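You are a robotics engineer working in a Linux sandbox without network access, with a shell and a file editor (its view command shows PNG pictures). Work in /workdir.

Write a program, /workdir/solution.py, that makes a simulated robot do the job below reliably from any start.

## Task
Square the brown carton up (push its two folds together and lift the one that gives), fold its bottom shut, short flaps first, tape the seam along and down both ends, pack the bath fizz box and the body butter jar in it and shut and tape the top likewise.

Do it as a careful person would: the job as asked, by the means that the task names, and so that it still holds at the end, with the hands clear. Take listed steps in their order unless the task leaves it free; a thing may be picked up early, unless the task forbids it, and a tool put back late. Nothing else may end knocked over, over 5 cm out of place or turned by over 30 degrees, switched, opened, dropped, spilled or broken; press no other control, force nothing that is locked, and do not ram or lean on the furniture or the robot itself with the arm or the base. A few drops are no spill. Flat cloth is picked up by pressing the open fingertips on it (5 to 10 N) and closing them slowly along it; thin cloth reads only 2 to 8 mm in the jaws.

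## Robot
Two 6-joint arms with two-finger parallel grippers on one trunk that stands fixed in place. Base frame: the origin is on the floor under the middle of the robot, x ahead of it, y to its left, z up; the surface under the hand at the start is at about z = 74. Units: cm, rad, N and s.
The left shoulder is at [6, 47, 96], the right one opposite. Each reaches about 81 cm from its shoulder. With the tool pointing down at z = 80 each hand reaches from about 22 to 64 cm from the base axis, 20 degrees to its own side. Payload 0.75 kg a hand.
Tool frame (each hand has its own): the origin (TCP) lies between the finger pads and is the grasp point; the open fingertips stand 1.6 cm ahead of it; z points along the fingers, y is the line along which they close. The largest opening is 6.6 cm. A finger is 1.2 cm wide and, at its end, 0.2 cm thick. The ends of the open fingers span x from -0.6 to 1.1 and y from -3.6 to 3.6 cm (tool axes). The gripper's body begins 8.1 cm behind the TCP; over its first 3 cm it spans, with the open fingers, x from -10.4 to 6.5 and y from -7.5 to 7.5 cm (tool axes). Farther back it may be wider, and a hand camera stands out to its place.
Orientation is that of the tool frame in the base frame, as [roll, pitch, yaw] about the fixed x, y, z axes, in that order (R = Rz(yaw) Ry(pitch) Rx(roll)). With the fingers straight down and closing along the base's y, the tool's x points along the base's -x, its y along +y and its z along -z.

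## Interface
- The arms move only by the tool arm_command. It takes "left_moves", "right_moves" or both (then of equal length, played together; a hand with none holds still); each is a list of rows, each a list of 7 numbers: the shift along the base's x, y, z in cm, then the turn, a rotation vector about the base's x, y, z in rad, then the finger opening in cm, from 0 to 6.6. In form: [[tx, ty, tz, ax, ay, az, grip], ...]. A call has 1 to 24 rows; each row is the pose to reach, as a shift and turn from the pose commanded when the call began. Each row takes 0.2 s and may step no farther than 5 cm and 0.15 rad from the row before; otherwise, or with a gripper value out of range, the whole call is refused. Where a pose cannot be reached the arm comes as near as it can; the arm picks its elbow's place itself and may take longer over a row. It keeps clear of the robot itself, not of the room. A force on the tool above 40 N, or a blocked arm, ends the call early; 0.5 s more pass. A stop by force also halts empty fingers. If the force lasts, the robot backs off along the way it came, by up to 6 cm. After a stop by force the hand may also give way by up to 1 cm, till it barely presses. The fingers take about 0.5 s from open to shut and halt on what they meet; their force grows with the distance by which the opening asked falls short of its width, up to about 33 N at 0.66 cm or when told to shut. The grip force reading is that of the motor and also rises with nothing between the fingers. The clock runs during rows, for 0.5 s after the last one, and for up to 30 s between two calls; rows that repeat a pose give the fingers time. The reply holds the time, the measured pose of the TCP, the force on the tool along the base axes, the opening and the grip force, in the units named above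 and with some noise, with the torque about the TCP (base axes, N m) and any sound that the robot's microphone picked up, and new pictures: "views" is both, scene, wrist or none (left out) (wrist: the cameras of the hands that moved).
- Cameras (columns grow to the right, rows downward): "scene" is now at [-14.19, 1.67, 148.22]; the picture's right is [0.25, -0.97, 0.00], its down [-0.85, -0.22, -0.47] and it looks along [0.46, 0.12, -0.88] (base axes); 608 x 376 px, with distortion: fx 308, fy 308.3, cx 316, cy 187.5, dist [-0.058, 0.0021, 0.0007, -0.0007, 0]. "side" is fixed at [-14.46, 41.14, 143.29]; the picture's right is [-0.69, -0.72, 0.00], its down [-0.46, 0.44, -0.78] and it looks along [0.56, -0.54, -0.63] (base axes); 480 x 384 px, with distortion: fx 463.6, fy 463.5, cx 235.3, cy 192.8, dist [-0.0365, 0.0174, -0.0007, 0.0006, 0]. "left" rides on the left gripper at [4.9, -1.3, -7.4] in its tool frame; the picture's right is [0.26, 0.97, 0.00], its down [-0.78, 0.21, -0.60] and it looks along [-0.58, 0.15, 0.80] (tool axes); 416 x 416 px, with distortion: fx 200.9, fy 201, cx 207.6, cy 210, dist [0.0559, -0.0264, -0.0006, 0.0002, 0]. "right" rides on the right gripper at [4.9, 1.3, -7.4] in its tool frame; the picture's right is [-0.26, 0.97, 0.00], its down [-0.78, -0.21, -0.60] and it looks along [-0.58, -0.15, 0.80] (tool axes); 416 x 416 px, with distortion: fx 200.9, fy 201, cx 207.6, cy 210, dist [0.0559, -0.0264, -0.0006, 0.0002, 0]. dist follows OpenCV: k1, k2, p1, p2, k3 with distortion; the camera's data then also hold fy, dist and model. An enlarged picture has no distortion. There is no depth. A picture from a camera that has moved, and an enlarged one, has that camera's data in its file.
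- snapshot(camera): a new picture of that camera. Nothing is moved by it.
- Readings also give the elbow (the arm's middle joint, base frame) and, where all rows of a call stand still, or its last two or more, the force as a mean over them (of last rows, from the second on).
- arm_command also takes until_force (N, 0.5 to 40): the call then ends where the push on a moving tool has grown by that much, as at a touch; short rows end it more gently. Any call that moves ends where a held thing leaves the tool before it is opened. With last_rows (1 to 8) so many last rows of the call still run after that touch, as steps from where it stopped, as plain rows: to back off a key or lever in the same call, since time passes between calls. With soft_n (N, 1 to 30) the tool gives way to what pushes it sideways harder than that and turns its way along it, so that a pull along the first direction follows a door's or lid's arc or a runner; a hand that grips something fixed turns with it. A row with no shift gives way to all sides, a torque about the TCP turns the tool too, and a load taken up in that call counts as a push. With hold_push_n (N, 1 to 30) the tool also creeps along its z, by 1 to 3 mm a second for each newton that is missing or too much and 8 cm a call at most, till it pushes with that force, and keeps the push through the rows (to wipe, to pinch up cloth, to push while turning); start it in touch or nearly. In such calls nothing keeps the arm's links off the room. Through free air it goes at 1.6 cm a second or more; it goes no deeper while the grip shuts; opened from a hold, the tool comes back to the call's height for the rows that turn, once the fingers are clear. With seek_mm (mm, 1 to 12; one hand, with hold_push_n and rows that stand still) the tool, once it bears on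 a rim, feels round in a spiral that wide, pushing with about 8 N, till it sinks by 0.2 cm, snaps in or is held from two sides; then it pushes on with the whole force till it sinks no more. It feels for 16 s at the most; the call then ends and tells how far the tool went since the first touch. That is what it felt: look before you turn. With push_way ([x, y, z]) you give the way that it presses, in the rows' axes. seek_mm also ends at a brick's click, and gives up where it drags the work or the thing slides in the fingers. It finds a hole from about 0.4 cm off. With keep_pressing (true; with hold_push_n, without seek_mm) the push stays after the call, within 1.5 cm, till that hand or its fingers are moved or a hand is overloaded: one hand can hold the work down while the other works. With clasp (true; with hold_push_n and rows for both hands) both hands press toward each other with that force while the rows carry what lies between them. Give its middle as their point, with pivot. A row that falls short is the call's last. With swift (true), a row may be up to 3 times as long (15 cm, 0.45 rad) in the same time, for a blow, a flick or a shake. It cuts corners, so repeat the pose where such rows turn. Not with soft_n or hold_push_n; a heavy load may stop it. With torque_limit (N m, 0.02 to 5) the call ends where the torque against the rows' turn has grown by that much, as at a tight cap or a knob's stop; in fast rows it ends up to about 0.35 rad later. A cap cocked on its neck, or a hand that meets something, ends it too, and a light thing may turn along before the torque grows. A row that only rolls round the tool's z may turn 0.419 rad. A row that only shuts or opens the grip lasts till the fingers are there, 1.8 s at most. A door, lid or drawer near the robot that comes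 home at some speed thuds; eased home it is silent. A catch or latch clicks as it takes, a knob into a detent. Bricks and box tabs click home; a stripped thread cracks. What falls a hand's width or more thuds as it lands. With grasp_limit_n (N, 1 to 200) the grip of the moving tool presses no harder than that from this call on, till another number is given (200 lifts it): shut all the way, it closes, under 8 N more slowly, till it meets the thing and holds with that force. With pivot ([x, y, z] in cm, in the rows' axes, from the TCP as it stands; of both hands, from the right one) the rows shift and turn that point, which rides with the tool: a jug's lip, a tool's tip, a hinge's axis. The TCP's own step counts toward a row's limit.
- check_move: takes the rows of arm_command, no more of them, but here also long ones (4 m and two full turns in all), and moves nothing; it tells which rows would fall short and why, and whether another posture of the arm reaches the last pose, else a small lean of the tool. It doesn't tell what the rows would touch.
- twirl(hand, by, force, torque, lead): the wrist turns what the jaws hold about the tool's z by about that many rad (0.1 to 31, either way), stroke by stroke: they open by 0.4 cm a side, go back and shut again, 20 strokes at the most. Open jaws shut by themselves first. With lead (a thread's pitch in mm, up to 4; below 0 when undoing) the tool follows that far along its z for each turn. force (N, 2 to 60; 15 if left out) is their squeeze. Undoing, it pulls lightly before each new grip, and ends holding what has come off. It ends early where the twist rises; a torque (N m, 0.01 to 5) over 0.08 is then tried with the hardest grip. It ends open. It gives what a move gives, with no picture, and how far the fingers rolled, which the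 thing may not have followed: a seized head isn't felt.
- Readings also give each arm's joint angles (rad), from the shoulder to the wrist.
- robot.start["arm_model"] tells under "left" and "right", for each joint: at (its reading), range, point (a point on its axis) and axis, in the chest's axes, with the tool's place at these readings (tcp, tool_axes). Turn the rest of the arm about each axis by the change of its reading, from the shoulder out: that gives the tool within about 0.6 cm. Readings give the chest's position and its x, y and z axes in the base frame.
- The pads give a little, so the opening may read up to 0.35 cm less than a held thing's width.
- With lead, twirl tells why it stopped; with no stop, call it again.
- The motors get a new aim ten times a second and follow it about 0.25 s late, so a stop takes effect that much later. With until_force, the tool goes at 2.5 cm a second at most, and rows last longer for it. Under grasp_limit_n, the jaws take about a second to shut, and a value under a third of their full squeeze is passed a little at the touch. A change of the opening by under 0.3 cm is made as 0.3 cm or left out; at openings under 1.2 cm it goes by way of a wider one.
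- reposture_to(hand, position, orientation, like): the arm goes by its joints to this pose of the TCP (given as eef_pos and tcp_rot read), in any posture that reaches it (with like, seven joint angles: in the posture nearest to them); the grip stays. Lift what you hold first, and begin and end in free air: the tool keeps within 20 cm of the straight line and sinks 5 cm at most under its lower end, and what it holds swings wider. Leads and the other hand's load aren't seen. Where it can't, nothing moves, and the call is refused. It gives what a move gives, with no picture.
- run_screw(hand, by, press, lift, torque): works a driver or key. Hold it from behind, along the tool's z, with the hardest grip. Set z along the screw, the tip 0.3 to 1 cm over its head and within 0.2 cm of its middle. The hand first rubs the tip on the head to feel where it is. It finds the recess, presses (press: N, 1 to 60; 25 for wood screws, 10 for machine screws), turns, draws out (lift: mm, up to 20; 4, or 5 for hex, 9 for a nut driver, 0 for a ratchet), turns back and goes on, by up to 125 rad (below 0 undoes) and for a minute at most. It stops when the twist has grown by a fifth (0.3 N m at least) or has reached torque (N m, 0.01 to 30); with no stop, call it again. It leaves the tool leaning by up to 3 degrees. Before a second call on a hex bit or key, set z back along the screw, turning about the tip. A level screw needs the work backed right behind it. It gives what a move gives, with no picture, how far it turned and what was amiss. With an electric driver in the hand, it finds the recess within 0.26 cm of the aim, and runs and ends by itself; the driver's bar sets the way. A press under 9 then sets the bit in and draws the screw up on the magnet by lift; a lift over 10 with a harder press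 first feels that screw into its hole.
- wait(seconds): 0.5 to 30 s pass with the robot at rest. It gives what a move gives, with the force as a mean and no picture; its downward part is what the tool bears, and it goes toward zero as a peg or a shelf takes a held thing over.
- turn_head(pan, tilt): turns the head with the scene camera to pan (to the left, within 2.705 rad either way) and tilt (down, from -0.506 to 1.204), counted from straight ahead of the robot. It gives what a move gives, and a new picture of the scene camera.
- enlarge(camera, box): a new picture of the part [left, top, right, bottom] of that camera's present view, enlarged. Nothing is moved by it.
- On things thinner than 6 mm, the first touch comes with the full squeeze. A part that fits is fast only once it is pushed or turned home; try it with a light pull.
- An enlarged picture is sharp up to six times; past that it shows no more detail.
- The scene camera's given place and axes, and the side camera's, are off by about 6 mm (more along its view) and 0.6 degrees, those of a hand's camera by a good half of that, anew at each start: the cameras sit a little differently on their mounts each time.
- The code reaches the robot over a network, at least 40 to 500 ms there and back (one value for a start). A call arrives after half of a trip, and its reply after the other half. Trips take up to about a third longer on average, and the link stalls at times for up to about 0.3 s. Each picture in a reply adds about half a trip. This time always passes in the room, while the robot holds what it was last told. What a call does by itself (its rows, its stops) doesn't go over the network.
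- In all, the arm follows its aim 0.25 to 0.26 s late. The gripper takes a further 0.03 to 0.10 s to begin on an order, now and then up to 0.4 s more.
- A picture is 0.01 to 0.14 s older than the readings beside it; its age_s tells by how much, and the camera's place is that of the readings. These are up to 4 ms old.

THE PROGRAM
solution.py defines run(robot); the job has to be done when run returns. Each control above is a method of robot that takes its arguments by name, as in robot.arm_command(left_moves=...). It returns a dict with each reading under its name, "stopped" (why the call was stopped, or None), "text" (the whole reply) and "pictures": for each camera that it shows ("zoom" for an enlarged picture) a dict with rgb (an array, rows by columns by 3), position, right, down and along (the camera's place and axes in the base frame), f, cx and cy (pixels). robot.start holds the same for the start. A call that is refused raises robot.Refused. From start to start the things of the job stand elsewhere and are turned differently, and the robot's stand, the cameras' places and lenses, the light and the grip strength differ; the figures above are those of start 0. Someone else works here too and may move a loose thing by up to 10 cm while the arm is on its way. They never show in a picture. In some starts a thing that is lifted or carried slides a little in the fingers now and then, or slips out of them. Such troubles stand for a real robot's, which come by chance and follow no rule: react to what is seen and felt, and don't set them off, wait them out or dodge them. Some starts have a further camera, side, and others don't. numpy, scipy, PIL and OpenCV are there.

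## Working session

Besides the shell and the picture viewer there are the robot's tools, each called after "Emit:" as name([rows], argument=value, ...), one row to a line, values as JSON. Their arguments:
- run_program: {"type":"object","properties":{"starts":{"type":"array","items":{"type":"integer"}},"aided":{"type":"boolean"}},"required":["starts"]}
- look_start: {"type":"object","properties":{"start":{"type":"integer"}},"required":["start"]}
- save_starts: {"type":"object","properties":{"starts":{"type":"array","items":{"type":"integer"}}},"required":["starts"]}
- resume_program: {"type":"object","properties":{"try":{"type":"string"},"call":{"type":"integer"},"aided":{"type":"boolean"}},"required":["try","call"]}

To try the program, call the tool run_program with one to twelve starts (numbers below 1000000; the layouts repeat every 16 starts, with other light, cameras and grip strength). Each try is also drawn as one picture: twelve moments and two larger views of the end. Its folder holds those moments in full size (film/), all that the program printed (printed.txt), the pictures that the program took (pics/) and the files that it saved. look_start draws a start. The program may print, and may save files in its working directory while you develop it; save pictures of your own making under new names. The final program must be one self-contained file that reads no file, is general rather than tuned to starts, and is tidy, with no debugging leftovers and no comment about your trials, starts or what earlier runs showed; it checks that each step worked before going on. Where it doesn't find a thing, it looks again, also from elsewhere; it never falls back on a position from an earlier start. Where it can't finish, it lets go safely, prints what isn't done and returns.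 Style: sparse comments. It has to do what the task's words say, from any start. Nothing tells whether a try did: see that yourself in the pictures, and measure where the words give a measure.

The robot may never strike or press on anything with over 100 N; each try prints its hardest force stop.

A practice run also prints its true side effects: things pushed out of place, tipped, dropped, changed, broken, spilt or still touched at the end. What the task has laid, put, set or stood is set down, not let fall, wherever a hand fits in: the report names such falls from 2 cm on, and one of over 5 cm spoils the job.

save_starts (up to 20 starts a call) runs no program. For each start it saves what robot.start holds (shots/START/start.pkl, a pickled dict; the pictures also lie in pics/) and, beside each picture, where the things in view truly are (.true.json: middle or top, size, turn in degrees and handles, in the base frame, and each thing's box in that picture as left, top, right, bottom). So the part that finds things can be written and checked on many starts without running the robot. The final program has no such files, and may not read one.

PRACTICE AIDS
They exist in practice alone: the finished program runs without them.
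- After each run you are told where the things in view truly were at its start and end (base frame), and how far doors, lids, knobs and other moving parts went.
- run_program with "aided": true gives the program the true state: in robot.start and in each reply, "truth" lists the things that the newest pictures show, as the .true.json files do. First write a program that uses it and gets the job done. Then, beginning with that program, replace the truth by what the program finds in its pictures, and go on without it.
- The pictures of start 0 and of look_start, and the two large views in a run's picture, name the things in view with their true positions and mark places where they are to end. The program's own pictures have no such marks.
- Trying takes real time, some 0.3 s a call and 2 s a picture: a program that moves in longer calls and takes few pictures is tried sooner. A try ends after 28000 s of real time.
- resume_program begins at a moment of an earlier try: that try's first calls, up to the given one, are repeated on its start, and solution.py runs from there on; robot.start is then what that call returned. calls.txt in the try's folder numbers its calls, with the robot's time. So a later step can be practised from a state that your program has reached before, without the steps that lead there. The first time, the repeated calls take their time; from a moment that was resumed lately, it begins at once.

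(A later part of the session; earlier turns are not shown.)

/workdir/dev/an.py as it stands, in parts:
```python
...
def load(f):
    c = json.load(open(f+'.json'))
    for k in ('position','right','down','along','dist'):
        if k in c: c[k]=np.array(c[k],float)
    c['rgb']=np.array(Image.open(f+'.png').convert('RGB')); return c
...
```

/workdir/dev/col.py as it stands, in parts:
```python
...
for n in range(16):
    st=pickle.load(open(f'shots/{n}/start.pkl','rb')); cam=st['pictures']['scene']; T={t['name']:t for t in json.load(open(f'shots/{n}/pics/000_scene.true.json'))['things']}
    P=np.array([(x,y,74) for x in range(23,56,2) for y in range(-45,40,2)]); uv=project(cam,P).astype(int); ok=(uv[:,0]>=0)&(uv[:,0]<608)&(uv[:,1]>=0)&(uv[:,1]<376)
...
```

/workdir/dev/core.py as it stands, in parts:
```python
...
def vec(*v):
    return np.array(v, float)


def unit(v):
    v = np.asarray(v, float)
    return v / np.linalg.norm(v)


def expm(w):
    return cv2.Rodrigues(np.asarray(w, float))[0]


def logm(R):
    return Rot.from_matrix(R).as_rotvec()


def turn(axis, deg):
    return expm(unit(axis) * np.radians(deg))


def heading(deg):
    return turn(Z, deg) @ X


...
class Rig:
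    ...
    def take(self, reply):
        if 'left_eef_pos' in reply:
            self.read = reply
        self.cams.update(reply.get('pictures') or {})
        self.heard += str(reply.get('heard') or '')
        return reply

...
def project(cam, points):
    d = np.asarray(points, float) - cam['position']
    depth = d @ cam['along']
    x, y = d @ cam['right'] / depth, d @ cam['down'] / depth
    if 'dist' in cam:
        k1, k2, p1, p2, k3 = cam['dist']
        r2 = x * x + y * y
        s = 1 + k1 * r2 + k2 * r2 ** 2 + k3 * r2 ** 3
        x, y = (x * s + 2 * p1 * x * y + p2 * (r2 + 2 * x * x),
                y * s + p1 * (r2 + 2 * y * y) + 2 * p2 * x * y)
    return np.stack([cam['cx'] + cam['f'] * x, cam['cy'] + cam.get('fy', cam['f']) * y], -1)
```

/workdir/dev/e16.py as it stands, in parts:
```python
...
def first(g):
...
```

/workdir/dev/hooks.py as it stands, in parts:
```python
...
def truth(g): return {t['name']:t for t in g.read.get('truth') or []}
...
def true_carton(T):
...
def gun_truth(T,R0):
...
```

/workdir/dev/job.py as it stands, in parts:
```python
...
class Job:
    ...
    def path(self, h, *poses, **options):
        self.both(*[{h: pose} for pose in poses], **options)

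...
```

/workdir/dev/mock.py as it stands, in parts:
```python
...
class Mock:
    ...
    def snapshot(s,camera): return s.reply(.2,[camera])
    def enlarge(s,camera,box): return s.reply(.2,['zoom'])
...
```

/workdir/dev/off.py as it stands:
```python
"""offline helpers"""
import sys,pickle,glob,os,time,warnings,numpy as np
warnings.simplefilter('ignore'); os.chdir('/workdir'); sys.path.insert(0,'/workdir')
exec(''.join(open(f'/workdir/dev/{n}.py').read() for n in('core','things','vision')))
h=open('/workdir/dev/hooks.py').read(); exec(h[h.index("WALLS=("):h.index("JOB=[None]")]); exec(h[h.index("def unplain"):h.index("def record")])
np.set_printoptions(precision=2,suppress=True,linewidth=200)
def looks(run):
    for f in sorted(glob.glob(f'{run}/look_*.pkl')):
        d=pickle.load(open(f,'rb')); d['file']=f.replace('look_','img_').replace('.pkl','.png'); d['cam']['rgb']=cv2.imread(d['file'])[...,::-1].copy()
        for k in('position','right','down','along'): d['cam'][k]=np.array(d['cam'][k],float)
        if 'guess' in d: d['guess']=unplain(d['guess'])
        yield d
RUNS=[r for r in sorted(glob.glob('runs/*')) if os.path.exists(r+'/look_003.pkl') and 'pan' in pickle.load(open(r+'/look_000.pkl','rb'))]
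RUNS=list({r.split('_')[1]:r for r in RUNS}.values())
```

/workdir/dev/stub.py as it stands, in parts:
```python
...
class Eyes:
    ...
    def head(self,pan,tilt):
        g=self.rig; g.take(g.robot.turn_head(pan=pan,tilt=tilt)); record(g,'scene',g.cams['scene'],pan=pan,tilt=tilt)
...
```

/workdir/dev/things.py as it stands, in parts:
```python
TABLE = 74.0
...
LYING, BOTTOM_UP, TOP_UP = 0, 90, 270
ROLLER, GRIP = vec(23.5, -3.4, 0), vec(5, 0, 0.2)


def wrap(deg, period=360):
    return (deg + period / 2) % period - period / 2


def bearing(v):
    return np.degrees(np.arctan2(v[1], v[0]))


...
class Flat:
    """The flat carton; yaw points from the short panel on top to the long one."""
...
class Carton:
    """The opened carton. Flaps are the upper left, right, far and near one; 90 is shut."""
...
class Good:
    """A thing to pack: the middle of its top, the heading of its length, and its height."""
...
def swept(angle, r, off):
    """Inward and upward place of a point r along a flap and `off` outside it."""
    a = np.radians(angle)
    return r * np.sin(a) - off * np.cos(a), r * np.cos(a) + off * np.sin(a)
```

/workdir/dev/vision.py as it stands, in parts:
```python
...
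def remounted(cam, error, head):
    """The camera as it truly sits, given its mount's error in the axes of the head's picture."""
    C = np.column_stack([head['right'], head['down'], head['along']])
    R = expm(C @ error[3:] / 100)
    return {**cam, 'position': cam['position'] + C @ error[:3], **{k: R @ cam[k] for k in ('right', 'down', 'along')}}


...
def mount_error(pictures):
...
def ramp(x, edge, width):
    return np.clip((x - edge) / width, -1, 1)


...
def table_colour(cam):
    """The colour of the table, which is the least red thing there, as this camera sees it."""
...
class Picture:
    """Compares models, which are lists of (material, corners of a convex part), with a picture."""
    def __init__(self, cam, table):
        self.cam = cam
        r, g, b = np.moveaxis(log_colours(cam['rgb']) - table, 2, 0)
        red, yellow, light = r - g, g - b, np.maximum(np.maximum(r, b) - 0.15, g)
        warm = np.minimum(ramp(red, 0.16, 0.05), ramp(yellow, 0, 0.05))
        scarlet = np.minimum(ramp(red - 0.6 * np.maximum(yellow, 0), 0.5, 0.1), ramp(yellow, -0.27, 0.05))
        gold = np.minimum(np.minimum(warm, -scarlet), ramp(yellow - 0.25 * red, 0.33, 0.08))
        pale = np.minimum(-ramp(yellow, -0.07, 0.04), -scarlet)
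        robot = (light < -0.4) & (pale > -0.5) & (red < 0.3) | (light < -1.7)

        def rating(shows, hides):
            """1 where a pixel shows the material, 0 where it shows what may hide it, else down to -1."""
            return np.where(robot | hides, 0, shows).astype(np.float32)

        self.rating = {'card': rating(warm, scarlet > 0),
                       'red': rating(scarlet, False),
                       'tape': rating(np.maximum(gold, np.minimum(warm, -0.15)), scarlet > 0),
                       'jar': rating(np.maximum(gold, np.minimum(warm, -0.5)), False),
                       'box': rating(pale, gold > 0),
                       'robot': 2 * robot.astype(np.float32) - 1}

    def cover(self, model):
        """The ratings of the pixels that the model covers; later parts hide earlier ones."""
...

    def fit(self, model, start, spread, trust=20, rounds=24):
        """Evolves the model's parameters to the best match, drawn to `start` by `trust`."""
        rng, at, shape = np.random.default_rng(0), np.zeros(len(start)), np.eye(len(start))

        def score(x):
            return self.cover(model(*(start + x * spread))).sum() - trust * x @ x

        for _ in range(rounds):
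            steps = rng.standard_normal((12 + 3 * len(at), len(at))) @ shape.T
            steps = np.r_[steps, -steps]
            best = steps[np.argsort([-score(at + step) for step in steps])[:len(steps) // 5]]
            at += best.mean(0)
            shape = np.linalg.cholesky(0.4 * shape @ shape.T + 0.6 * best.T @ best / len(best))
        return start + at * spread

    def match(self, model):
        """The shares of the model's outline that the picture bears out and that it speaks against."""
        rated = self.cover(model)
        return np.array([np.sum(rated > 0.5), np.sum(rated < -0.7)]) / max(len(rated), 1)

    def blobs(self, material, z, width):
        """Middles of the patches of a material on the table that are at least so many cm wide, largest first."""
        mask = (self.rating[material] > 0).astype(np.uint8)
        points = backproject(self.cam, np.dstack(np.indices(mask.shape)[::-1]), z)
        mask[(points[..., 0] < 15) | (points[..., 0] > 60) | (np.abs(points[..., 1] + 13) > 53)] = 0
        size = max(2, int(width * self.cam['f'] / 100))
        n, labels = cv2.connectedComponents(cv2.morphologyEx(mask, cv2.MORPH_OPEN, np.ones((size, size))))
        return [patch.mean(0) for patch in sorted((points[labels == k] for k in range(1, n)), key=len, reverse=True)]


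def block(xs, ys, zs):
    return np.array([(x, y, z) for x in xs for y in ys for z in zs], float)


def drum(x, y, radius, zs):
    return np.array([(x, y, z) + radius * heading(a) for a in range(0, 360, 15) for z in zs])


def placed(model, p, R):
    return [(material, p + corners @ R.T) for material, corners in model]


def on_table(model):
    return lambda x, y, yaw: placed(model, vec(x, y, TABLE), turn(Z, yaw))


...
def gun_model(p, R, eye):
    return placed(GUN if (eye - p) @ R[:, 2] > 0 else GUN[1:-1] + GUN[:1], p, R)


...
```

```bash
cd /workdir && sed -i 's/^PLATE = .*/PLATE = vec(-24, 17.77, 60.36, 83.3)/' dev/vision.py && cat > dev/t4.py <<'E'
exec(open('/workdir/dev/off.py').read())
np.set_printoptions(precision=1)
tipped=turn(X,180)@turn(Y,50); NOM=(-tipped@(GRIP-(0.6,0,0.6)),tipped)
for r in RUNS+['runs/065_start7']:
    for i,d in enumerate(looks(r)):
        if d['kind']!='gun' or d['guess'][0][2]<78 or 'red tape gun' not in d['truth']: continue
        p=vec(*d['read']['right_eef_pos']); R=Rot.from_euler('xyz',d['read']['right_tcp_rot']).as_matrix()
        o,G=gun_truth(d['truth'],d['guess'][1]); o0,G0=p+R@NOM[0],R@NOM[1]; g=GRIP-(0.6,0,0.6)
        print(r[-2:],i,d['tag'],'grip',G0.T@(o+G@g-p),'rot',np.degrees(logm(G0.T@G)),'roller',G0.T@(o+G@ROLLER-o0-G0@ROLLER))
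E
python3 dev/t4.py | grep -v -E 'take_gun|return'
```

```text
16 31 tape:43 grip [ 0.8 -0.   0.2] rot [0.9 0.7 1.5] roller [ 0.9  0.5 -0.1]
16 32 tape:45 grip [0.8 0.  0.1] rot [-1.9  0.8  2. ] roller [ 0.9  0.7 -0.1]
16 33 tape:57 grip [ 0.4 -0.6 -0. ] rot [-1.   0.8  1.9] roller [ 0.5 -0.  -0.3]
16 34 tape:63 grip [1.1 0.1 0.2] rot [ 0.6 -0.2 -0.3] roller [ 1.  -0.   0.2]
16 59 tape:43 grip [ 1.3  0.  -0. ] rot [-1.8  1.7  1.4] roller [ 1.4  0.5 -0.5]
16 60 tape:45 grip [ 1.3 -0.1 -0.1] rot [0.6 1.9 2.1] roller [ 1.4  0.6 -0.8]
16 61 tape:57 grip [ 1.  -0.6 -0.2] rot [-1.8  1.9  1.5] roller [ 1.1 -0.1 -0.8]
16 62 tape:63 grip [ 1.6  0.1 -0.1] rot [ 2.1  1.1 -0.3] roller [ 1.6  0.  -0.6]
17 30 tape:43 grip [ 0.9 -0.   0.1] rot [ 0.6  1.  -0.8] roller [ 0.9 -0.3 -0.3]
17 31 tape:45 grip [ 0.8 -0.1 -0.1] rot [ 1.7  1.6 -0.4] roller [ 0.8 -0.2 -0.7]
17 32 tape:57 grip [ 0.1  0.1 -0.2] rot [2.6 2.1 0.2] roller [ 0.1  0.1 -1.1]
17 33 tape:63 grip [ 1.3  0.1 -0. ] rot [ 4.9  1.1 -2.9] roller [ 1.1 -0.9 -0.7]
19 26 tape:43 grip [ 1.2  0.  -0.3] rot [ 2.1  3.1 -2.4] roller [ 1.1 -0.8 -1.5]
19 27 tape:45 grip [ 1.2  0.1 -0.2] rot [ 1.8  3.1 -2.2] roller [ 1.1 -0.6 -1.4]
25 30 tape:43 grip [-0.1  0.   0.1] rot [-3.7  3.8 -0.1] roller [-0.1 -0.  -0.9]
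25 31 tape:45 grip [0.  0.3 0.4] rot [-2.7  2.8 -1.2] roller [-0.1 -0.1 -0.4]
25 32 tape:57 grip [1.4 0.6 0.4] rot [-1.  -1.9 -0.7] roller [1.3 0.4 1.1]
25 33 tape:63 grip [0.7 0.1 0.1] rot [-0.6  3.3 -2.4] roller [ 0.5 -0.7 -1. ]
25 58 tape:43 grip [ 1.2  0.  -0.3] rot [-0.4  9.6 -0.6] roller [ 0.9 -0.2 -3.4]
25 59 tape:45 grip [ 1.4  0.2 -0. ] rot [-1.1  8.9 -1. ] roller [ 1.2 -0.2 -2.9]
25 60 tape:57 grip [2.7 0.6 0. ] rot [-0.1  4.5 -0.3] roller [ 2.7  0.5 -1.4]
25 61 tape:63 grip [ 1.6  0.  -0.4] rot [-1.4  9.7 -2.9] roller [ 1.2 -0.9 -3.5]
26 27 tape:43 grip [ 1.1 -0.  -0.4] rot [-0.6  5.4  1.5] roller [ 1.1  0.5 -2.2]
26 28 tape:45 grip [ 1.   0.  -0.5] rot [-0.3  5.6  1. ] roller [ 1.   0.4 -2.3]
26 29 tape:57 grip [ 1.  -0.1 -0.6] rot [-1.4  3.3 -0.1] roller [ 1.  -0.2 -1.6]
26 30 tape:63 grip [ 1.5  0.1 -0.5] rot [ 0.7  4.3 -1. ] roller [ 1.4 -0.2 -2. ]
26 55 tape:43 grip [ 0.5 -0.1  0.2] rot [-4.9  1.8  1.5] roller [ 0.5  0.5 -0.1]
26 56 tape:45 grip [ 0.4 -0.   0.1] rot [-0.5  2.4  1.1] roller [ 0.4  0.3 -0.7]
28 27 tape:43 grip [-0.2  0.1  0.4] rot [ 1.1  2.9 -1. ] roller [-0.3 -0.2 -0.7]
28 28 tape:45 grip [-0.2  0.2  0.4] rot [ 2.9  2.9 -1.6] roller [-0.3 -0.4 -0.8]
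28 29 tape:57 grip [ 0.5 -0.6  0.4] rot [ 0.  -1.9 -2.5] roller [ 0.3 -1.5  1. ]
28 30 tape:63 grip [-0.   0.1  0.2] rot [ 0.8  2.1 -3.2] roller [-0.3 -1.  -0.6]
t7 1 tape:46 grip [ 0.4 -0.1  0.3] rot [-1.6  0.4  0.4] roller [0.4 0.1 0.3]
t7 2 tape:48 grip [ 0.3 -0.1  0.2] rot [3.2 1.  0.4] roller [ 0.4  0.  -0.3]
t7 3 tape:61 grip [0.  0.3 0.1] rot [ 1.3 -0.1 -0.9] roller [-0. -0.  0.]
t7 4 tape:68 grip [0.7 0.  0.2] rot [-1.3  0.8 -2.1] roller [ 0.6 -0.6  0. ]
t7 27 tape:46 grip [ 0.4 -0.1  0.1] rot [-1.4  1.2 -0.2] roller [ 0.4 -0.1 -0.2]
t7 28 tape:48 grip [ 0.3 -0.2  0.1] rot [-0.   1.8  0.1] roller [ 0.3 -0.1 -0.5]
t7 29 tape:61 grip [-0.1  0.2 -0.1] rot [ 0.9  1.4 -0.5] roller [-0.1  0.  -0.7]
t7 30 tape:68 grip [ 0.8 -0.   0.2] rot [-0.5  1.4 -2.1] roller [ 0.7 -0.7 -0.3]
```

```bash
cd /workdir && cat > dev/t4.py <<'E'
exec(open('/workdir/dev/off.py').read())
from multiprocessing import Pool
np.set_printoptions(precision=1)
tipped=turn(X,180)@turn(Y,52); g=vec(3.7,0,-0.4); NOM=(-tipped@g,tipped)
TR=float(sys.argv[1])
def one(r):
    L=list(looks(r)); e,_=mount_error([d['cam'] for d in L[:4]]); tab=table_colour(L[3]['cam']); out=[]
    for i,d in enumerate(L):
        if d['kind']!='gun' or d['guess'][0][2]<78 or 'red tape gun' not in d['truth'] or 'tape' not in d['tag']: continue
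        p=vec(*d['read']['right_eef_pos']); R=Rot.from_euler('xyz',d['read']['right_tcp_rot']).as_matrix()
        o,G=gun_truth(d['truth'],d['guess'][1]); G0=R@NOM[1]
        pic=Picture(remounted(d['cam'],e,L[3]['cam']),tab); eye=pic.cam['position']
        def pose(*x):
            Q=G0@expm(np.radians(x[3:])); return p+G0@x[:3]-Q@g,Q
        x=pic.fit(lambda *x:gun_model(*pose(*x),eye),np.zeros(6),vec(1,0.3,0.4,2.5,4,2),TR)
        o1,G1=pose(*x); V=-G[:,2]*(1,1,0); V=unit(V); U=np.cross(V,Z)
        err=(o1+G1@ROLLER-o-G@ROLLER)@np.column_stack([U,V,Z]); im=pic.cam['rgb'].copy()
        for m,c in gun_model(o1,G1,eye): cv2.polylines(im,[cv2.convexHull((project(pic.cam,c)*16).astype(np.int32))],True,(0,255,255),1,cv2.LINE_AA,4)
        out.append((r[-2:],i,d['tag'],err,pic.match(gun_model(o1,G1,eye)),im[:,154:454]))
    return out
if __name__=='__main__':
    R=sum(Pool(2).map(one,[r for r in RUNS if '066' in r]),[])
    for t in sorted({r[2] for r in R}):
        E=np.array([r[3] for r in R if r[2]==t]); M=np.array([r[4] for r in R if r[2]==t]); print(t,E.mean(0).round(2).tolist(),E.std(0).round(2).tolist(),np.abs(E).max(0),M.min(0)[0].round(2),M.max(0)[1].round(2))
    R.sort(key=lambda r:-np.linalg.norm(r[3])); 
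    if len(sys.argv)>2:
        for r in R[:8]: print(r[:4])
        cv2.imwrite('pics/m.png',np.vstack([np.hstack([r[5] for r in R[k:k+4]]) for k in(0,4)])[...,::-1])
E
for t in 30 100; do OMP_NUM_THREADS=1 python3 dev/t4.py $t; done;  OMP_NUM_THREADS=1 python3 dev/t4.py 60 1
```

```text
tape:43 [0.21, 0.03, -0.21] [0.07, 0.24, 0.11] [0.4 0.4 0.4] 0.62 0.04
tape:45 [-0.24, -0.17, -0.33] [0.34, 0.14, 0.16] [0.8 0.4 0.7] 0.54 0.03
tape:57 [0.33, -0.08, 0.37] [0.25, 0.38, 0.44] [0.7 0.7 1.3] 0.67 0.06
tape:63 [0.16, -0.25, -0.15] [0.07, 0.19, 0.09] [0.2 0.5 0.3] 0.6 0.03
tape:43 [0.16, 0.03, -0.18] [0.06, 0.24, 0.08] [0.3 0.4 0.3] 0.62 0.04
tape:45 [-0.1, -0.13, -0.32] [0.38, 0.14, 0.17] [0.6 0.3 0.7] 0.53 0.03
tape:57 [0.17, -0.1, 0.27] [0.25, 0.32, 0.47] [0.5 0.7 1.2] 0.63 0.06
tape:63 [0.18, -0.25, -0.12] [0.11, 0.17, 0.07] [0.3 0.5 0.2] 0.6 0.03
tape:43 [0.18, 0.03, -0.19] [0.05, 0.25, 0.1] [0.3 0.4 0.4] 0.62 0.04
tape:45 [-0.14, -0.15, -0.34] [0.38, 0.13, 0.17] [0.7 0.3 0.7] 0.54 0.03
tape:57 [0.25, -0.12, 0.3] [0.21, 0.34, 0.44] [0.6 0.7 1.2] 0.65 0.06
tape:63 [0.17, -0.24, -0.14] [0.07, 0.2, 0.08] [0.3 0.5 0.3] 0.6 0.03
('28', 29, 'tape:57', array([ 0.5, -0. ,  1.2]))
('26', 56, 'tape:45', array([-0.3, -0.3, -0.7]))
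('16', 32, 'tape:45', array([-0.7, -0.1, -0.3]))
('17', 32, 'tape:57', array([ 0.3, -0.7, -0.1]))
('16', 60, 'tape:45', array([-0.5, -0.3, -0.4]))
('16', 61, 'tape:57', array([-0.1, -0.3,  0.6]))
('26', 28, 'tape:45', array([-0.5, -0.2, -0.4]))
('25', 32, 'tape:57', array([ 0.6,  0.1, -0.1]))
```

View /workdir/pics/m.png

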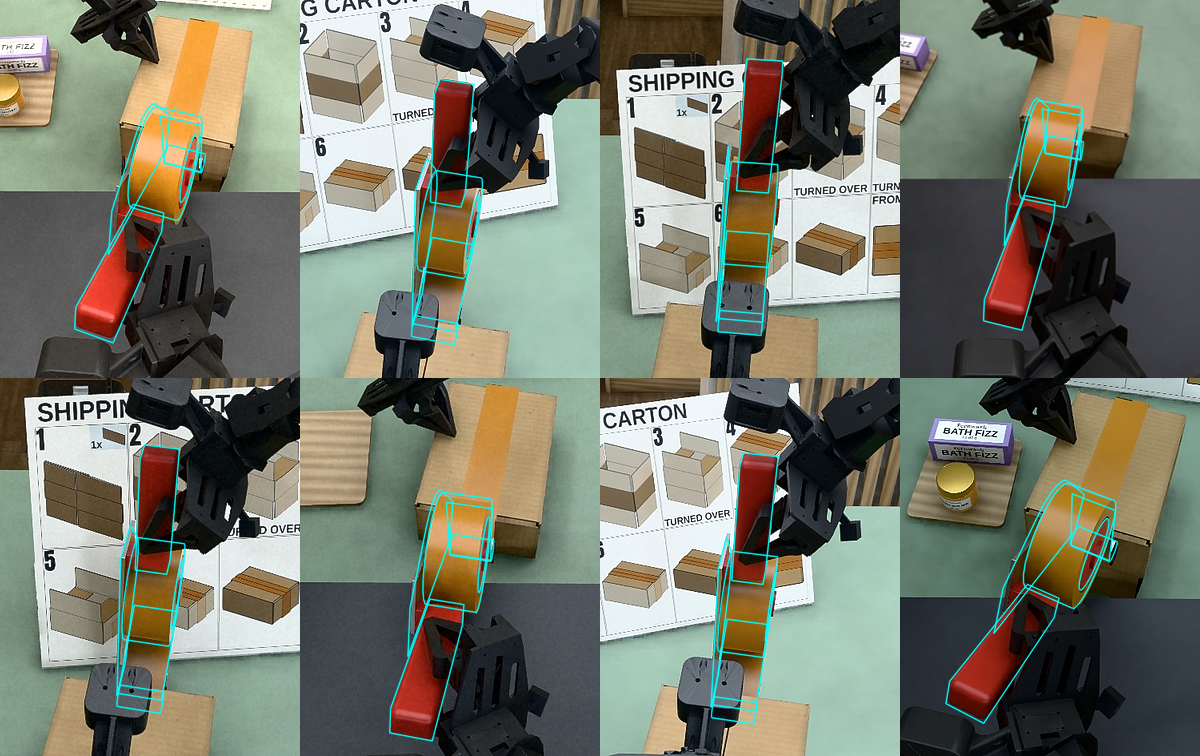

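```bash
cd /workdir && grep -l thud runs/*/log.txt runs/*/calls.txt 2>/dev/null | tr '\n' ' '; echo; python3 - <<'E'
import json,glob,os,numpy as np
for r in sorted(glob.glob('/workdir/runs/0[2-6]*')):
    if not os.path.exists(r+'/truth.jsonl'): continue
    L=[json.loads(l) for l in open(r+'/truth.jsonl')]
    for i,d in enumerate(L):
        if 'thud' in str(d.get('r',{}).get('heard')):
            def g(d): 
                t={t['name']:t for t in d['truth'] or []}.get('red tape gun'); return t and (t['centre'],t['yaw'],t['tilt'])
            print(r[14:],d['tag'],round(d['t']),g(L[i-1]),'->',g(d),g(L[min(i+2,len(L)-1)]),d['r']['right_opening'])
E
```

```text
runs/052_start7/log.txt runs/060_start7/log.txt 
052_start7 bend_square:33 106 ([41.0, -38.0, 76.9], 10.0, 0) -> ([41.0, -38.0, 76.9], 10.0, 0) ([41.0, -38.0, 76.9], 10.0, 0) 0.0
060_start7 tape:23 307 ([37.7, -48.2, 107.4], -130.0, 51) -> ([48.4, -30.3, 89.8], 170.0, 89) None 2.23
```

```bash
cd /workdir && python3 - <<'E'
s=open('dev/vision.py').read()
s=s[:s.index('def on_table(model)')]
s=s.replace("""    def fit(self, model, start, spread, trust=20, rounds=24):
        \"\"\"Evolves the model's parameters to the best match, drawn to `start` by `trust`.\"\"\"
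        rng, at, shape = np.random.default_rng(0), np.zeros(len(start)), np.eye(len(start))

        def score(x):
            return self.cover(model(*(start + x * spread))).sum() - trust * x @ x
""","""    def fit(self, model, start, spread, trust=15, rounds=24):
        \"\"\"Evolves the model's parameters to the best match, drawn to `start` by `trust`.\"\"\"
        scale = np.diag(spread)[:, np.nonzero(spread)[0]]
        rng, at, shape = np.random.default_rng(0), np.zeros(scale.shape[1]), np.eye(scale.shape[1])

        def score(x):
            return self.cover(model(*(start + scale @ x))).sum() - trust * x @ x
""").replace("return start + at * spread","return start + scale @ at")
s=s.replace('''        self.rating = {'card\'''','''        self.light = light
        self.rating = {'card\'''').replace("""rating(pale, gold > 0),
                       'robot': 2 * robot.astype(np.float32) - 1}""","""rating(pale, gold > 0)}""")
s=s.replace('''    def blobs(self''','''    def sample(self, values, points):
        pixels = project(self.cam, points).astype(np.float32)
        return cv2.remap(values, pixels, None, cv2.INTER_LINEAR, borderMode=cv2.BORDER_REPLICATE)

    def blobs(self''')
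s+='''GOODS = {'box': (block((-6.25, 6.25), (-2.4, 2.4), (-5, 0)), 5.0), 'jar': (drum(0, 0, 2.8, (-5.4, 0)), 5.4)}
GUN = [(None, np.r_[drum(12.9, 2.6, 5.6, (-2.7,)), block((4, 24), (-3, 2), (-2.7,))]),
       ('red', block((-5.9, 6.8), (-1.3, 0.9), (-1.55, 1.55))),
       ('tape', np.r_[block((17.7,), (5.1,), (-2.4, 2.4)), block((22.4,), (-4,), (-2.4, 2.4))]),
       ('tape', drum(23.5, -3.4, 1.2, (-2.4, 2.4))),
       ('tape', drum(12.9, 2.6, 5.4, (-2.4, 2.4))),
       ('red', drum(12.9, 2.6, 3.6, (2.4,)))]


def gun_model(p, R, eye):
    return placed(GUN if (eye - p) @ R[:, 2] > 0 else GUN[1:-1] + GUN[:1], p, R)


def good_model(name):
    return lambda x, y, yaw, top: placed([(name, GOODS[name][0])], vec(x, y, top), turn(Z, yaw))


def flat_model(x, y, yaw, rise):
    low = block((-18.1, 3), (-11.7, 11.7), (0.2,))
    high = block((-3, 18.1), (-11.7, 11.7), (0.8 + max(rise, 0),))
    return placed([('card', np.r_[low, high, high - (0, 0, 0.6)])], vec(x, y, TABLE), turn(Z, yaw))


def carton_model(c):
    if c.roll == LYING:
        long, short, tube = turn(c.U, c.skew) @ Z, c.V, c.U
        mid = c.mid + (10.68 * long[2] + 0.2) * Z
    else:
        long, short, tube = c.U, heading(c.yaw + 90 + c.skew), Z
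        mid = c.at(0, 0, -3.9)
    model = []
    for out, along, angle, (far, half, hinge) in zip((short, -short, long, -long), (long, long, short, short), c.flaps,
                                                     2 * [(7.85, 10.7, 4.3)] + 2 * [(10.85, 7.7, 3.9)]):
        wall, ends = mid + far * out, np.array([[-half], [half]]) * along
        inside, up = swept(angle, 7.6, 0)
        foot, crease = wall - (4.5 if c.roll == TOP_UP else hinge + 7.6) * tube, wall + hinge * tube
        tip = crease - (inside + 0.15) * out + up * tube
        model += [('card', np.r_[foot + ends, crease + ends]), ('card', np.r_[crease + 0.97 * ends, tip + 0.97 * ends])]
    if c.roll == TOP_UP:
        model.append(('card', c.mid + block((-10.7, 10.7), (-7.7, 7.7), (0.6,)) @ np.array([long, short, tube])))
    return model


class Eyes:
    """Finds the things of the job with the head's camera. What is not found comes back as None."""

    def __init__(self, rig):
        self.rig = rig
        self.error, self.table, self.head = np.zeros(6), None, None

    def shot(self, reply, name):
        return self.rig.take(reply)['pictures'][name]

    def turn_head(self, pan=0.0, tilt=0.85):
        self.head = self.shot(self.rig.robot.turn_head(pan=pan, tilt=tilt), 'scene')
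        return self.head

    def calibrate(self):
        self.error = mount_error([self.turn_head(pan, 1.2) for pan in (0.7, -0.7, 0.0)] + [self.turn_head()])[0]
        self.table = table_colour(self.head)

    def picture(self, cam):
        return Picture(remounted(cam, self.error, self.head), self.table)

    def zoom(self, point, half):
        size = vec(*self.head['rgb'].shape[1::-1])
        half = min(half * self.head['f'] / ((point - self.head['position']) @ self.head['along']), size[1] / 2)
        mid = np.clip(project(self.head, point), half, size - half)
        box = np.r_[mid - half, mid + half].astype(int).tolist()
        return self.picture(self.shot(self.rig.robot.enlarge(camera='scene', box=box), 'zoom'))

    def refine(self, model, guess, spread, half, limits):
        """Fits a model close to a guess, in an enlarged picture."""
        corners = np.concatenate([part for _, part in model(*guess)])
        picture = self.zoom((corners.min(0) + corners.max(0)) / 2, half)
        for wider in (1, 3):
            found = picture.fit(model, guess, np.multiply(spread, [wider] * 3 + [1] * (len(guess) - 3)))
            shown, denied = picture.match(model(*found))
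            if shown > limits[0] and denied < limits[1]:
                self.last = picture
                return found

    def find(self, model, guess, spread, half, limits, patch, yaws):
        """Looks at the guess, then over the whole table, then with the head turned. The model takes x, y, yaw first."""
        found = None if np.isnan(guess[0]) else self.refine(model, guess, spread, half, limits)
        for pan in (0.0, 0.35, -0.35):
            if found is not None:
                break
            picture = self.picture(self.turn_head(pan))
            wide = np.r_[3, 3, 3 * spread[2], np.zeros(len(guess) - 3)]
            tries = [picture.fit(model, vec(*blob[:2], yaw, *guess[3:]), wide, 1, 9)
                     for blob in picture.blobs(*patch)[:3] for yaw in yaws]
            for start in sorted(tries, key=lambda t: -picture.cover(model(*t)).sum())[:2]:
                found = self.refine(model, start, spread, half, limits) if found is None else found
            if pan:
                self.turn_head()
        return found

    def flat(self, guess=None):
        start = vec(*guess.mid[:2], guess.yaw, 0) if guess else vec(np.nan, np.nan, 0, 0)
        found = self.find(flat_model, start, (2, 2, 8, 0.5), 25, (0.5, 0.06), ('card', TABLE, 6), (0, 45, 90, 135))
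        if found is None:
            return None
        x, y, yaw, rise = found
        slots = [self.last.sample(self.last.light, vec(x, y, TABLE + 0.8 + max(rise, 0)) + (
            block(side * np.linspace(2, 4, 21), (-10, -8, -6, 6, 8, 10), (0,)) @ turn(Z, yaw).T).reshape(21, 6, 3))
                 for side in (-1, 1)]
        depths = [np.mean(np.median(s, 0) - s.min(0)) for s in slots]
        return Flat(vec(x, y, TABLE), wrap(yaw + 180 * (depths[1] > depths[0])))

    def carton(self, guess, loose=(0, 0, 0, 0)):
        """`loose` tells by how many degrees each flap may be off the guess."""
        def carton(x, y, yaw, skew, *flaps):
            return Carton(vec(x, y, TABLE), yaw, guess.roll, skew, flaps)

        soft = guess.roll != TOP_UP and guess.flaps[2] < 45
        found = self.find(lambda *x: carton_model(carton(*x)),
                          vec(*guess.mid[:2], guess.yaw, guess.skew * soft, *guess.flaps), (1.5, 1.5, 6, 6 * soft, *loose),
                          21, (0.25, 0.13), ('card', TABLE + 10, 4), guess.yaw + vec(-30, 0, 30))
        return None if found is None else carton(*found)

    def gun(self, guess=None):
        """The gun on the table, as the place of its handle and its axes."""
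        def pose(x, y, yaw):
            return vec(x, y, TABLE + 2.9), turn(Z, yaw)

        start = vec(*guess[0][:2], bearing(guess[1][:, 0])) if guess else vec(np.nan, np.nan, 0)
        found = self.find(lambda *x: placed(GUN, *pose(*x)), start, (1.5, 1.5, 6), 19, (0.35, 0.12),
                          ('red', TABLE + 3.5, 1.5), range(0, 360, 45))
        return None if found is None else pose(*found)

    def held_gun(self, p, R):
        """The gun in a hand at this pose, in the hand's axes."""
        def pose(*x):
            G = TIPPED @ expm(np.radians(x[3:]))
            return TIPPED @ x[:3] - G @ HELD_AT, G

        def model(*x):
            origin, G = pose(*x)
            return gun_model(p + R @ origin, R @ G, self.head['position'])

        picture = self.zoom(p + R @ TIPPED @ vec(5, 1.5, 0), 19)
        for wider in (1, 3):
            found = picture.fit(model, np.zeros(6), (wider, 0.3, 0.4 * wider, 2.5, 4 * wider, 2), 70)
            shown, denied = picture.match(model(*found))
            if shown > 0.3 and denied < 0.12:
                return pose(*found)

    def good(self, name, guess=None):
        height = GOODS[name][1]
        start = vec(*guess.top[:2], guess.yaw, guess.top[2]) if guess else vec(np.nan, np.nan, 0, TABLE + 0.9 + height)
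        found = self.find(good_model(name), start, (1.5, 1.5, 8 * (name == 'box'), 0), 13, (0.25, 0.3),
                          (name, TABLE + 4, 2), (0, 45, 90, 135) if name == 'box' else (0,))
        return None if found is None else Good(vec(*found[:2], found[3]), found[2], height)

    def close_up(self, name, guess):
        """A thing under the left hand, placed as that hand reads places."""
        cam = self.shot(self.rig.robot.snapshot(camera='left'), 'left')
        picture, model = Picture(cam, table_colour(cam)), good_model(name)
        found = picture.fit(model, vec(*guess.top[:2], guess.yaw, guess.top[2]), (1, 1, 3 * (name == 'box'), 0.4), 100)
        shown, denied = picture.match(model(*found))
        if shown > 0.35 and denied < 0.25 and np.linalg.norm(found[:2] - guess.top[:2]) < 2.5:
            return Good(vec(*found[:2], found[3]), found[2], guess.height)
'''
open('dev/vision.py','w').write(s)
t=open('dev/things.py').read()
t=t.replace("ROLLER, GRIP = vec(23.5, -3.4, 0), vec(5, 0, 0.2)\n","ROLLER, GRIP, HELD_AT = vec(23.5, -3.4, 0), vec(5, 0, 0.2), vec(3.7, 0, -0.4)\nTIPPED = turn(X, 180) @ turn(Y, 52)\n")
open('dev/things.py','w').write(t)
E
cat > dev/t5.py <<'E'
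exec(open('/workdir/dev/off.py').read())
ims=[]
for r in RUNS+['runs/065_start7']:
    for i,d in enumerate(looks(r)):
        if 'wrist' not in d['kind']: continue
        name=d['kind'][6:]; g=d['guess']; cam=d['cam']; tab=table_colour(cam); pic=Picture(cam,tab); m=good_model(name)
        s=vec(*g.top[:2],g.yaw,g.top[2]); x=pic.fit(m,s,(1,1,3*(name=='box'),0.4),100); print(r[-7:],name,(np.exp(tab)-6).round(),x-s,pic.match(m(*x)))
        im=cam['rgb'].copy(); cv2.polylines(im,[cv2.convexHull((project(cam,m(*x)[0][1])*16).astype(np.int32))],True,(255,0,0),1,cv2.LINE_AA,4)
        ims.append(np.vstack([im[:230,50:350],np.repeat((pic.rating[name][:230,50:350,None]*127+128).astype(np.uint8),3,2)]))
cv2.imwrite('pics/m.png',np.vstack([np.hstack(ims[k:k+5]) for k in(0,5)])[...,::-1])
E
python3 dev/t5.py
```

```text
start16 box [144. 172. 150.] [-0.26 -0.25 -0.25  0.26] [0.92 0.  ]
start16 jar [150. 178. 154.] [ 0.17 -0.11  0.   -0.48] [0.66 0.17]
start25 box [107. 125. 108.] [-0.13 -0.8  -0.11  0.31] [0.91 0.01]
start25 jar [130. 154. 131.] [ 0.26  0.09  0.   -0.07] [0.67 0.17]
start26 box [145. 172. 155.] [-0.16 -0.19 -1.44  0.17] [0.88 0.02]
start26 jar [202. 176. 141.] [ 0.52 -0.31  0.   -0.68] [0.39 0.43]
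start28 box [135. 153. 128.] [-0.04 -0.34 -2.42  0.52] [0.91 0.05]
start28 jar [158. 180. 151.] [-0.21 -0.44  0.   -0.24] [0.64 0.16]Traceback (most recent call last):
  File "/workdir/dev/t5.py", line 6, in <module>
    name=d['kind'][6:]; g=d['guess']; cam=d['cam']; tab=table_colour(cam); pic=Picture(cam,tab); m=good_model(name)
                          ~^^^^^^^^^
KeyError: 'guess'
```

View /workdir/pics/m.png

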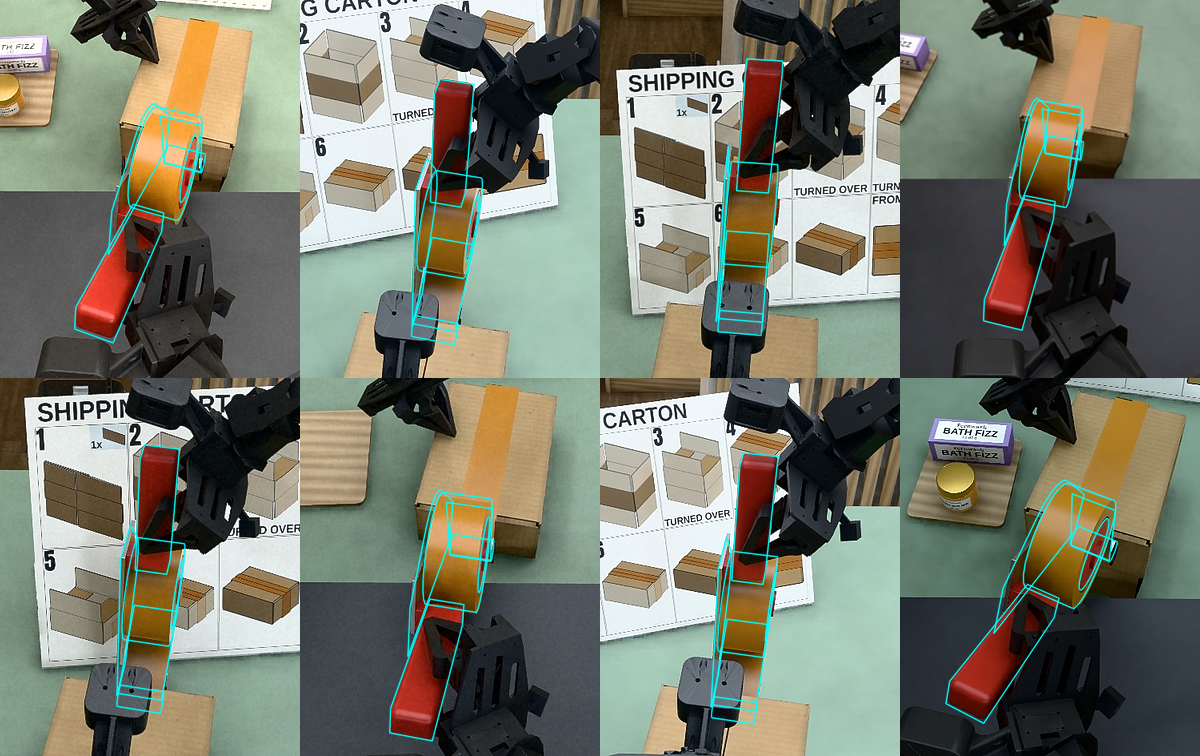

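```bash
cd /workdir && python3 - <<'E'
s=open('dev/vision.py').read()
s=s.replace("""        self.table = table_colour(self.head)
""","""        self.table = {'scene': table_colour(self.head),
                      'left': table_colour(self.shot(self.rig.robot.snapshot(camera='left'), 'left'))}
""").replace("self.error, self.head), self.table)","self.error, self.head), self.table['scene'])").replace("Picture(cam, table_colour(cam))","Picture(cam, self.table['left'])")
s=s.replace("self.error, self.table, self.head = np.zeros(6), None, None","self.error = self.table = self.head = self.last = None")
open('dev/vision.py','w').write(s)
E
cat > dev/t5.py <<'E'
exec(open('/workdir/dev/off.py').read())
ims=[]
for n in range(16):
    c=pickle.load(open(f'shots/{n}/start.pkl','rb'))['pictures']['left']; c={k:np.array(v) if isinstance(v,list) else v for k,v in c.items()}; t=table_colour(c); print(np.r_[t[0]-t[1],t[1]-t[2]],end='')
print()
for r in RUNS:
    tab=None
    for i,d in enumerate(looks(r)):
        if 'wrist' not in d['kind']: continue
        name=d['kind'][6:]; g=d['guess']; cam=d['cam']; tab=table_colour(cam) if tab is None else tab; pic=Picture(cam,tab); m=good_model(name)
        s=vec(*g.top[:2],g.yaw,g.top[2]); x=pic.fit(m,s,(1,1,3*(name=='box'),0.4),100); print(r[-7:],name,(np.exp(tab)-6).round(),x-s,pic.match(m(*x)))
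        im=cam['rgb'].copy(); cv2.polylines(im,[cv2.convexHull((project(cam,m(*x)[0][1])*16).astype(np.int32))],True,(255,0,0),1,cv2.LINE_AA,4)
        ims.append(np.vstack([im[:230,50:350],np.repeat((pic.rating[name][:230,50:350,None]*127+128).astype(np.uint8),3,2)]))
cv2.imwrite('pics/m.png',np.vstack([np.hstack(ims[k:k+4]) for k in(0,4)])[...,::-1])
E
python3 dev/t5.py
```

```text
[-0.08  0.23][-0.16  0.1 ][-0.14  0.11][-0.15  0.15][-0.12  0.21][-0.19  0.1 ][-0.14  0.14][-0.23  0.08][-0.19  0.15][-0.13  0.15][-0.2   0.05][-0.22  0.1 ][-0.15  0.08][-0.14  0.17][-0.12  0.1 ][-0.18  0.14]
start16 box [144. 172. 150.] [-0.26 -0.25 -0.25  0.26] [0.92 0.  ]
start16 jar [144. 172. 150.] [ 0.16 -0.11  0.   -0.47] [0.66 0.17]
start25 box [107. 125. 108.] [-0.13 -0.8  -0.11  0.31] [0.91 0.01]
start25 jar [107. 125. 108.] [ 0.23  0.1   0.   -0.05] [0.68 0.17]
start26 box [145. 172. 155.] [-0.16 -0.19 -1.44  0.17] [0.88 0.02]
start26 jar [145. 172. 155.] [ 0.36 -0.46  0.   -0.36] [0.89 0.  ]
start28 box [135. 153. 128.] [-0.04 -0.34 -2.42  0.52] [0.91 0.05]
start28 jar [135. 153. 128.] [-0.21 -0.45  0.   -0.24] [0.64 0.16]
```

View /workdir/pics/m.png

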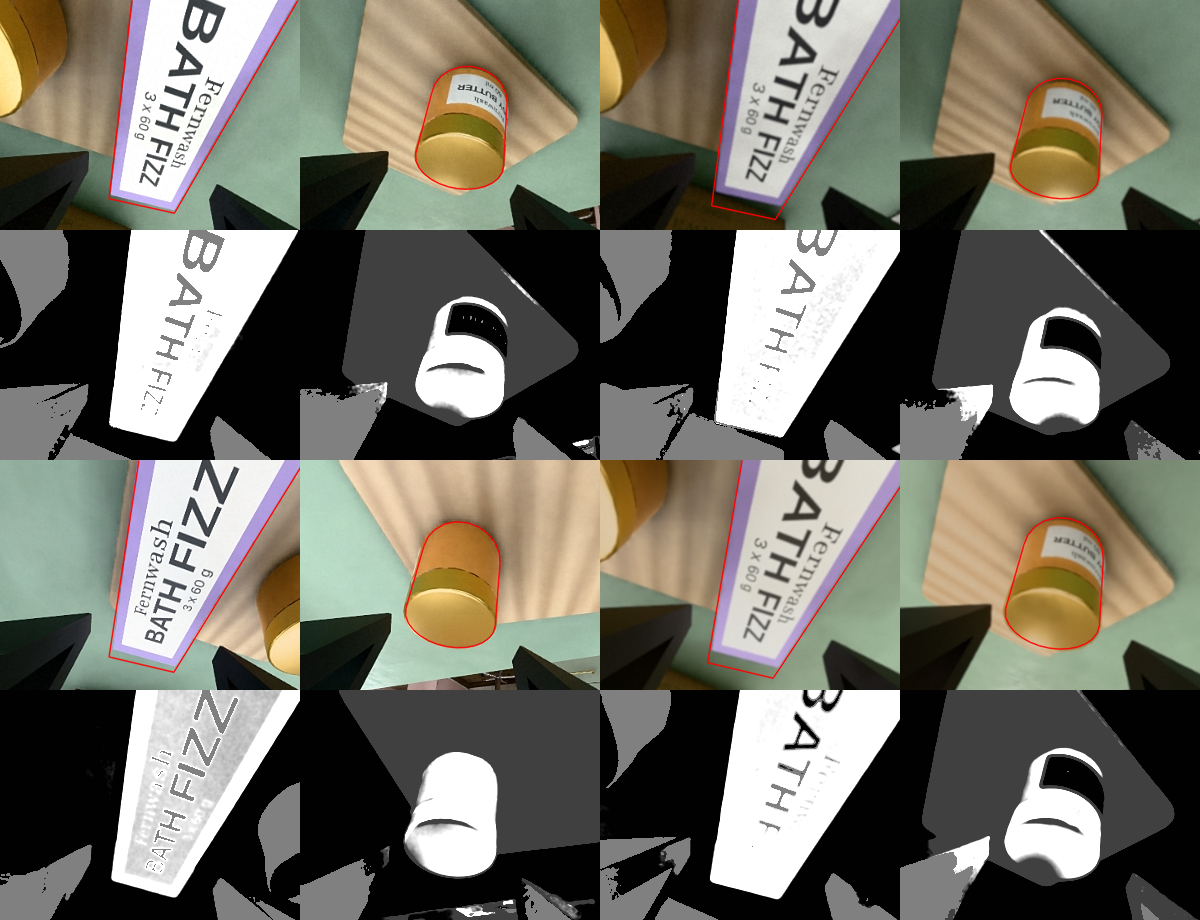

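```bash
cd /workdir && python3 - <<'E'
s=open('dev/core.py').read()
s=s.replace("r2 = x * x + y * y\n","r2 = np.minimum(x * x + y * y, 2)\n").replace("    depth = d @ cam['along']\n","    depth = np.maximum(d @ cam['along'], 1)\n")
open('dev/core.py','w').write(s)
s=open('dev/vision.py').read()
s=s.replace("pale = np.minimum(-ramp(yellow, -0.07, 0.04), -scarlet)","pale = np.minimum(np.minimum(ramp(red - yellow, 0.13, 0.05), -ramp(yellow, 0.01, 0.04)), -scarlet)")
s=s.replace("rating(np.maximum(gold, np.minimum(warm, -0.5)), False)","rating(np.maximum(gold, np.minimum(np.maximum(warm, pale), -0.5)), False)")
s=s.replace("        self.light = light\n","        self.light, self.hue = light, np.dstack([red, yellow])\n")
open('dev/vision.py','w').write(s)
E
python3 dev/t5.py | tail -8; cat > dev/t1.py <<'E'
exec(open('/workdir/dev/off.py').read())
for r in RUNS:
    L=list(looks(r))
    for i,d in enumerate(L):
        if d['kind']!='carton' or d['tag']!='tape:64': continue
        e,_=mount_error([d['cam'] for d in L[:4]]); pic=Picture(remounted(d['cam'],e,L[3]['cam']),table_colour(L[3]['cam'])); c=true_carton(d['truth'])
        places=[(u,0.8) for u in np.linspace(9,-9,7)]+[(-10.9,h) for h in(-1,-2,-3,-4,-5,-6,-7)]
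        H=pic.sample(pic.hue,np.array([[c.at(u,v,h) for v in(-6,-5,-4,-1.2,-0.7,0.7,1.2,4,5,6)] for u,h in places]))
        bare=np.median(H[:,[0,1,2,7,8,9]],1); D=np.linalg.norm(H-bare[:,None],axis=2)
        print(r[-2:],c.roll,(np.median(D[:,3:7],1)*100).astype(int),(D[:,[1,8]].max(1)*100).astype(int))
E
python3 dev/t1.py; grep -h '^\[' runs/066*/printed.txt runs/065*/printed.txt
```

```text
start16 box [144. 172. 150.] [-0.23 -0.16 -0.51  0.12] [0.92 0.  ]
start16 jar [144. 172. 150.] [ 0.11 -0.12  0.   -0.4 ] [0.66 0.  ]
start25 box [107. 125. 108.] [-0.01  0.72 -0.21  0.27] [0.94 0.  ]
start25 jar [107. 125. 108.] [ 0.24  0.1   0.   -0.06] [0.68 0.  ]
start26 box [145. 172. 155.] [ 0.04  0.52 -1.43  0.2 ] [0.93 0.  ]
start26 jar [145. 172. 155.] [ 0.36 -0.46  0.   -0.36] [0.89 0.  ]
start28 box [135. 153. 128.] [-0.05  0.81 -2.41  0.45] [0.94 0.  ]
start28 jar [135. 153. 128.] [-0.22 -0.44  0.   -0.24] [0.64 0.  ]
16 90 [ 65  58  55  45  31  24  19 157 159 164 158 145   1   2] [0 1 2 0 1 0 0 2 1 2 1 2 2 3]
16 270 [ 65  61  56  48  35  25  19 125 117 121 129 113 101  94] [ 1  0  0  1  1  1  2  1  3  3  7  8 21 21]
17 90 [ 30  20  14  10  10   8   8 157 156 160 158 125   1   5] [1 0 1 1 1 0 0 4 1 0 3 2 4 9]
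25 90 [ 87  82  83  79  52  39  28 161 162 159 158 140   2   5] [1 1 1 2 1 0 0 3 2 2 2 3 2 7]
25 270 [ 97  88  82  83  84  62  46 132 130 127 126 122 121 112] [0 0 0 1 1 0 0 6 8 7 7 4 8 2]
26 90 [ 31  25  20  16  14  13  11 163 160 161 167 152   3   1] [0 1 1 1 0 0 0 1 0 0 0 0 0 1]
28 90 [ 76  76  72  66  57  48  28 156 148 147 154 138   2   2] [1 1 1 1 1 1 0 0 1 0 0 0 0 2]
['', 'rip', 'rip', 'ripriprip', 'rip, riprip, rip', 'rip', 'rip', 'rip']
['snaprip', 'rip, snap, rip', 'rip', 'ripriprip', 'rip, riprip, rip', 'rip', 'riprip', 'snap, rip']
['', 'rip', 'rip', 'ripriprip', 'rip, riprip, rip', 'rip', 'rip', '']
['', 'rip', 'rip', 'riprip', 'rip, riprip, rip', 'rip', 'rip', 'rip']
['snaprip', 'rip, snap, rip', 'riprip', 'riprip', 'rip, riprip, rip', 'riprip', 'rip, snap, rip', '']
['', 'rip', 'rip', 'riprip', 'rip, riprip, rip', 'rip', 'rip', '']
['', 'rip', 'rip', 'ripriprip', 'rip, riprip, rip', 'rip', 'rip', 'rip']
[True, True, True, True]
[False, True, True, False]
```

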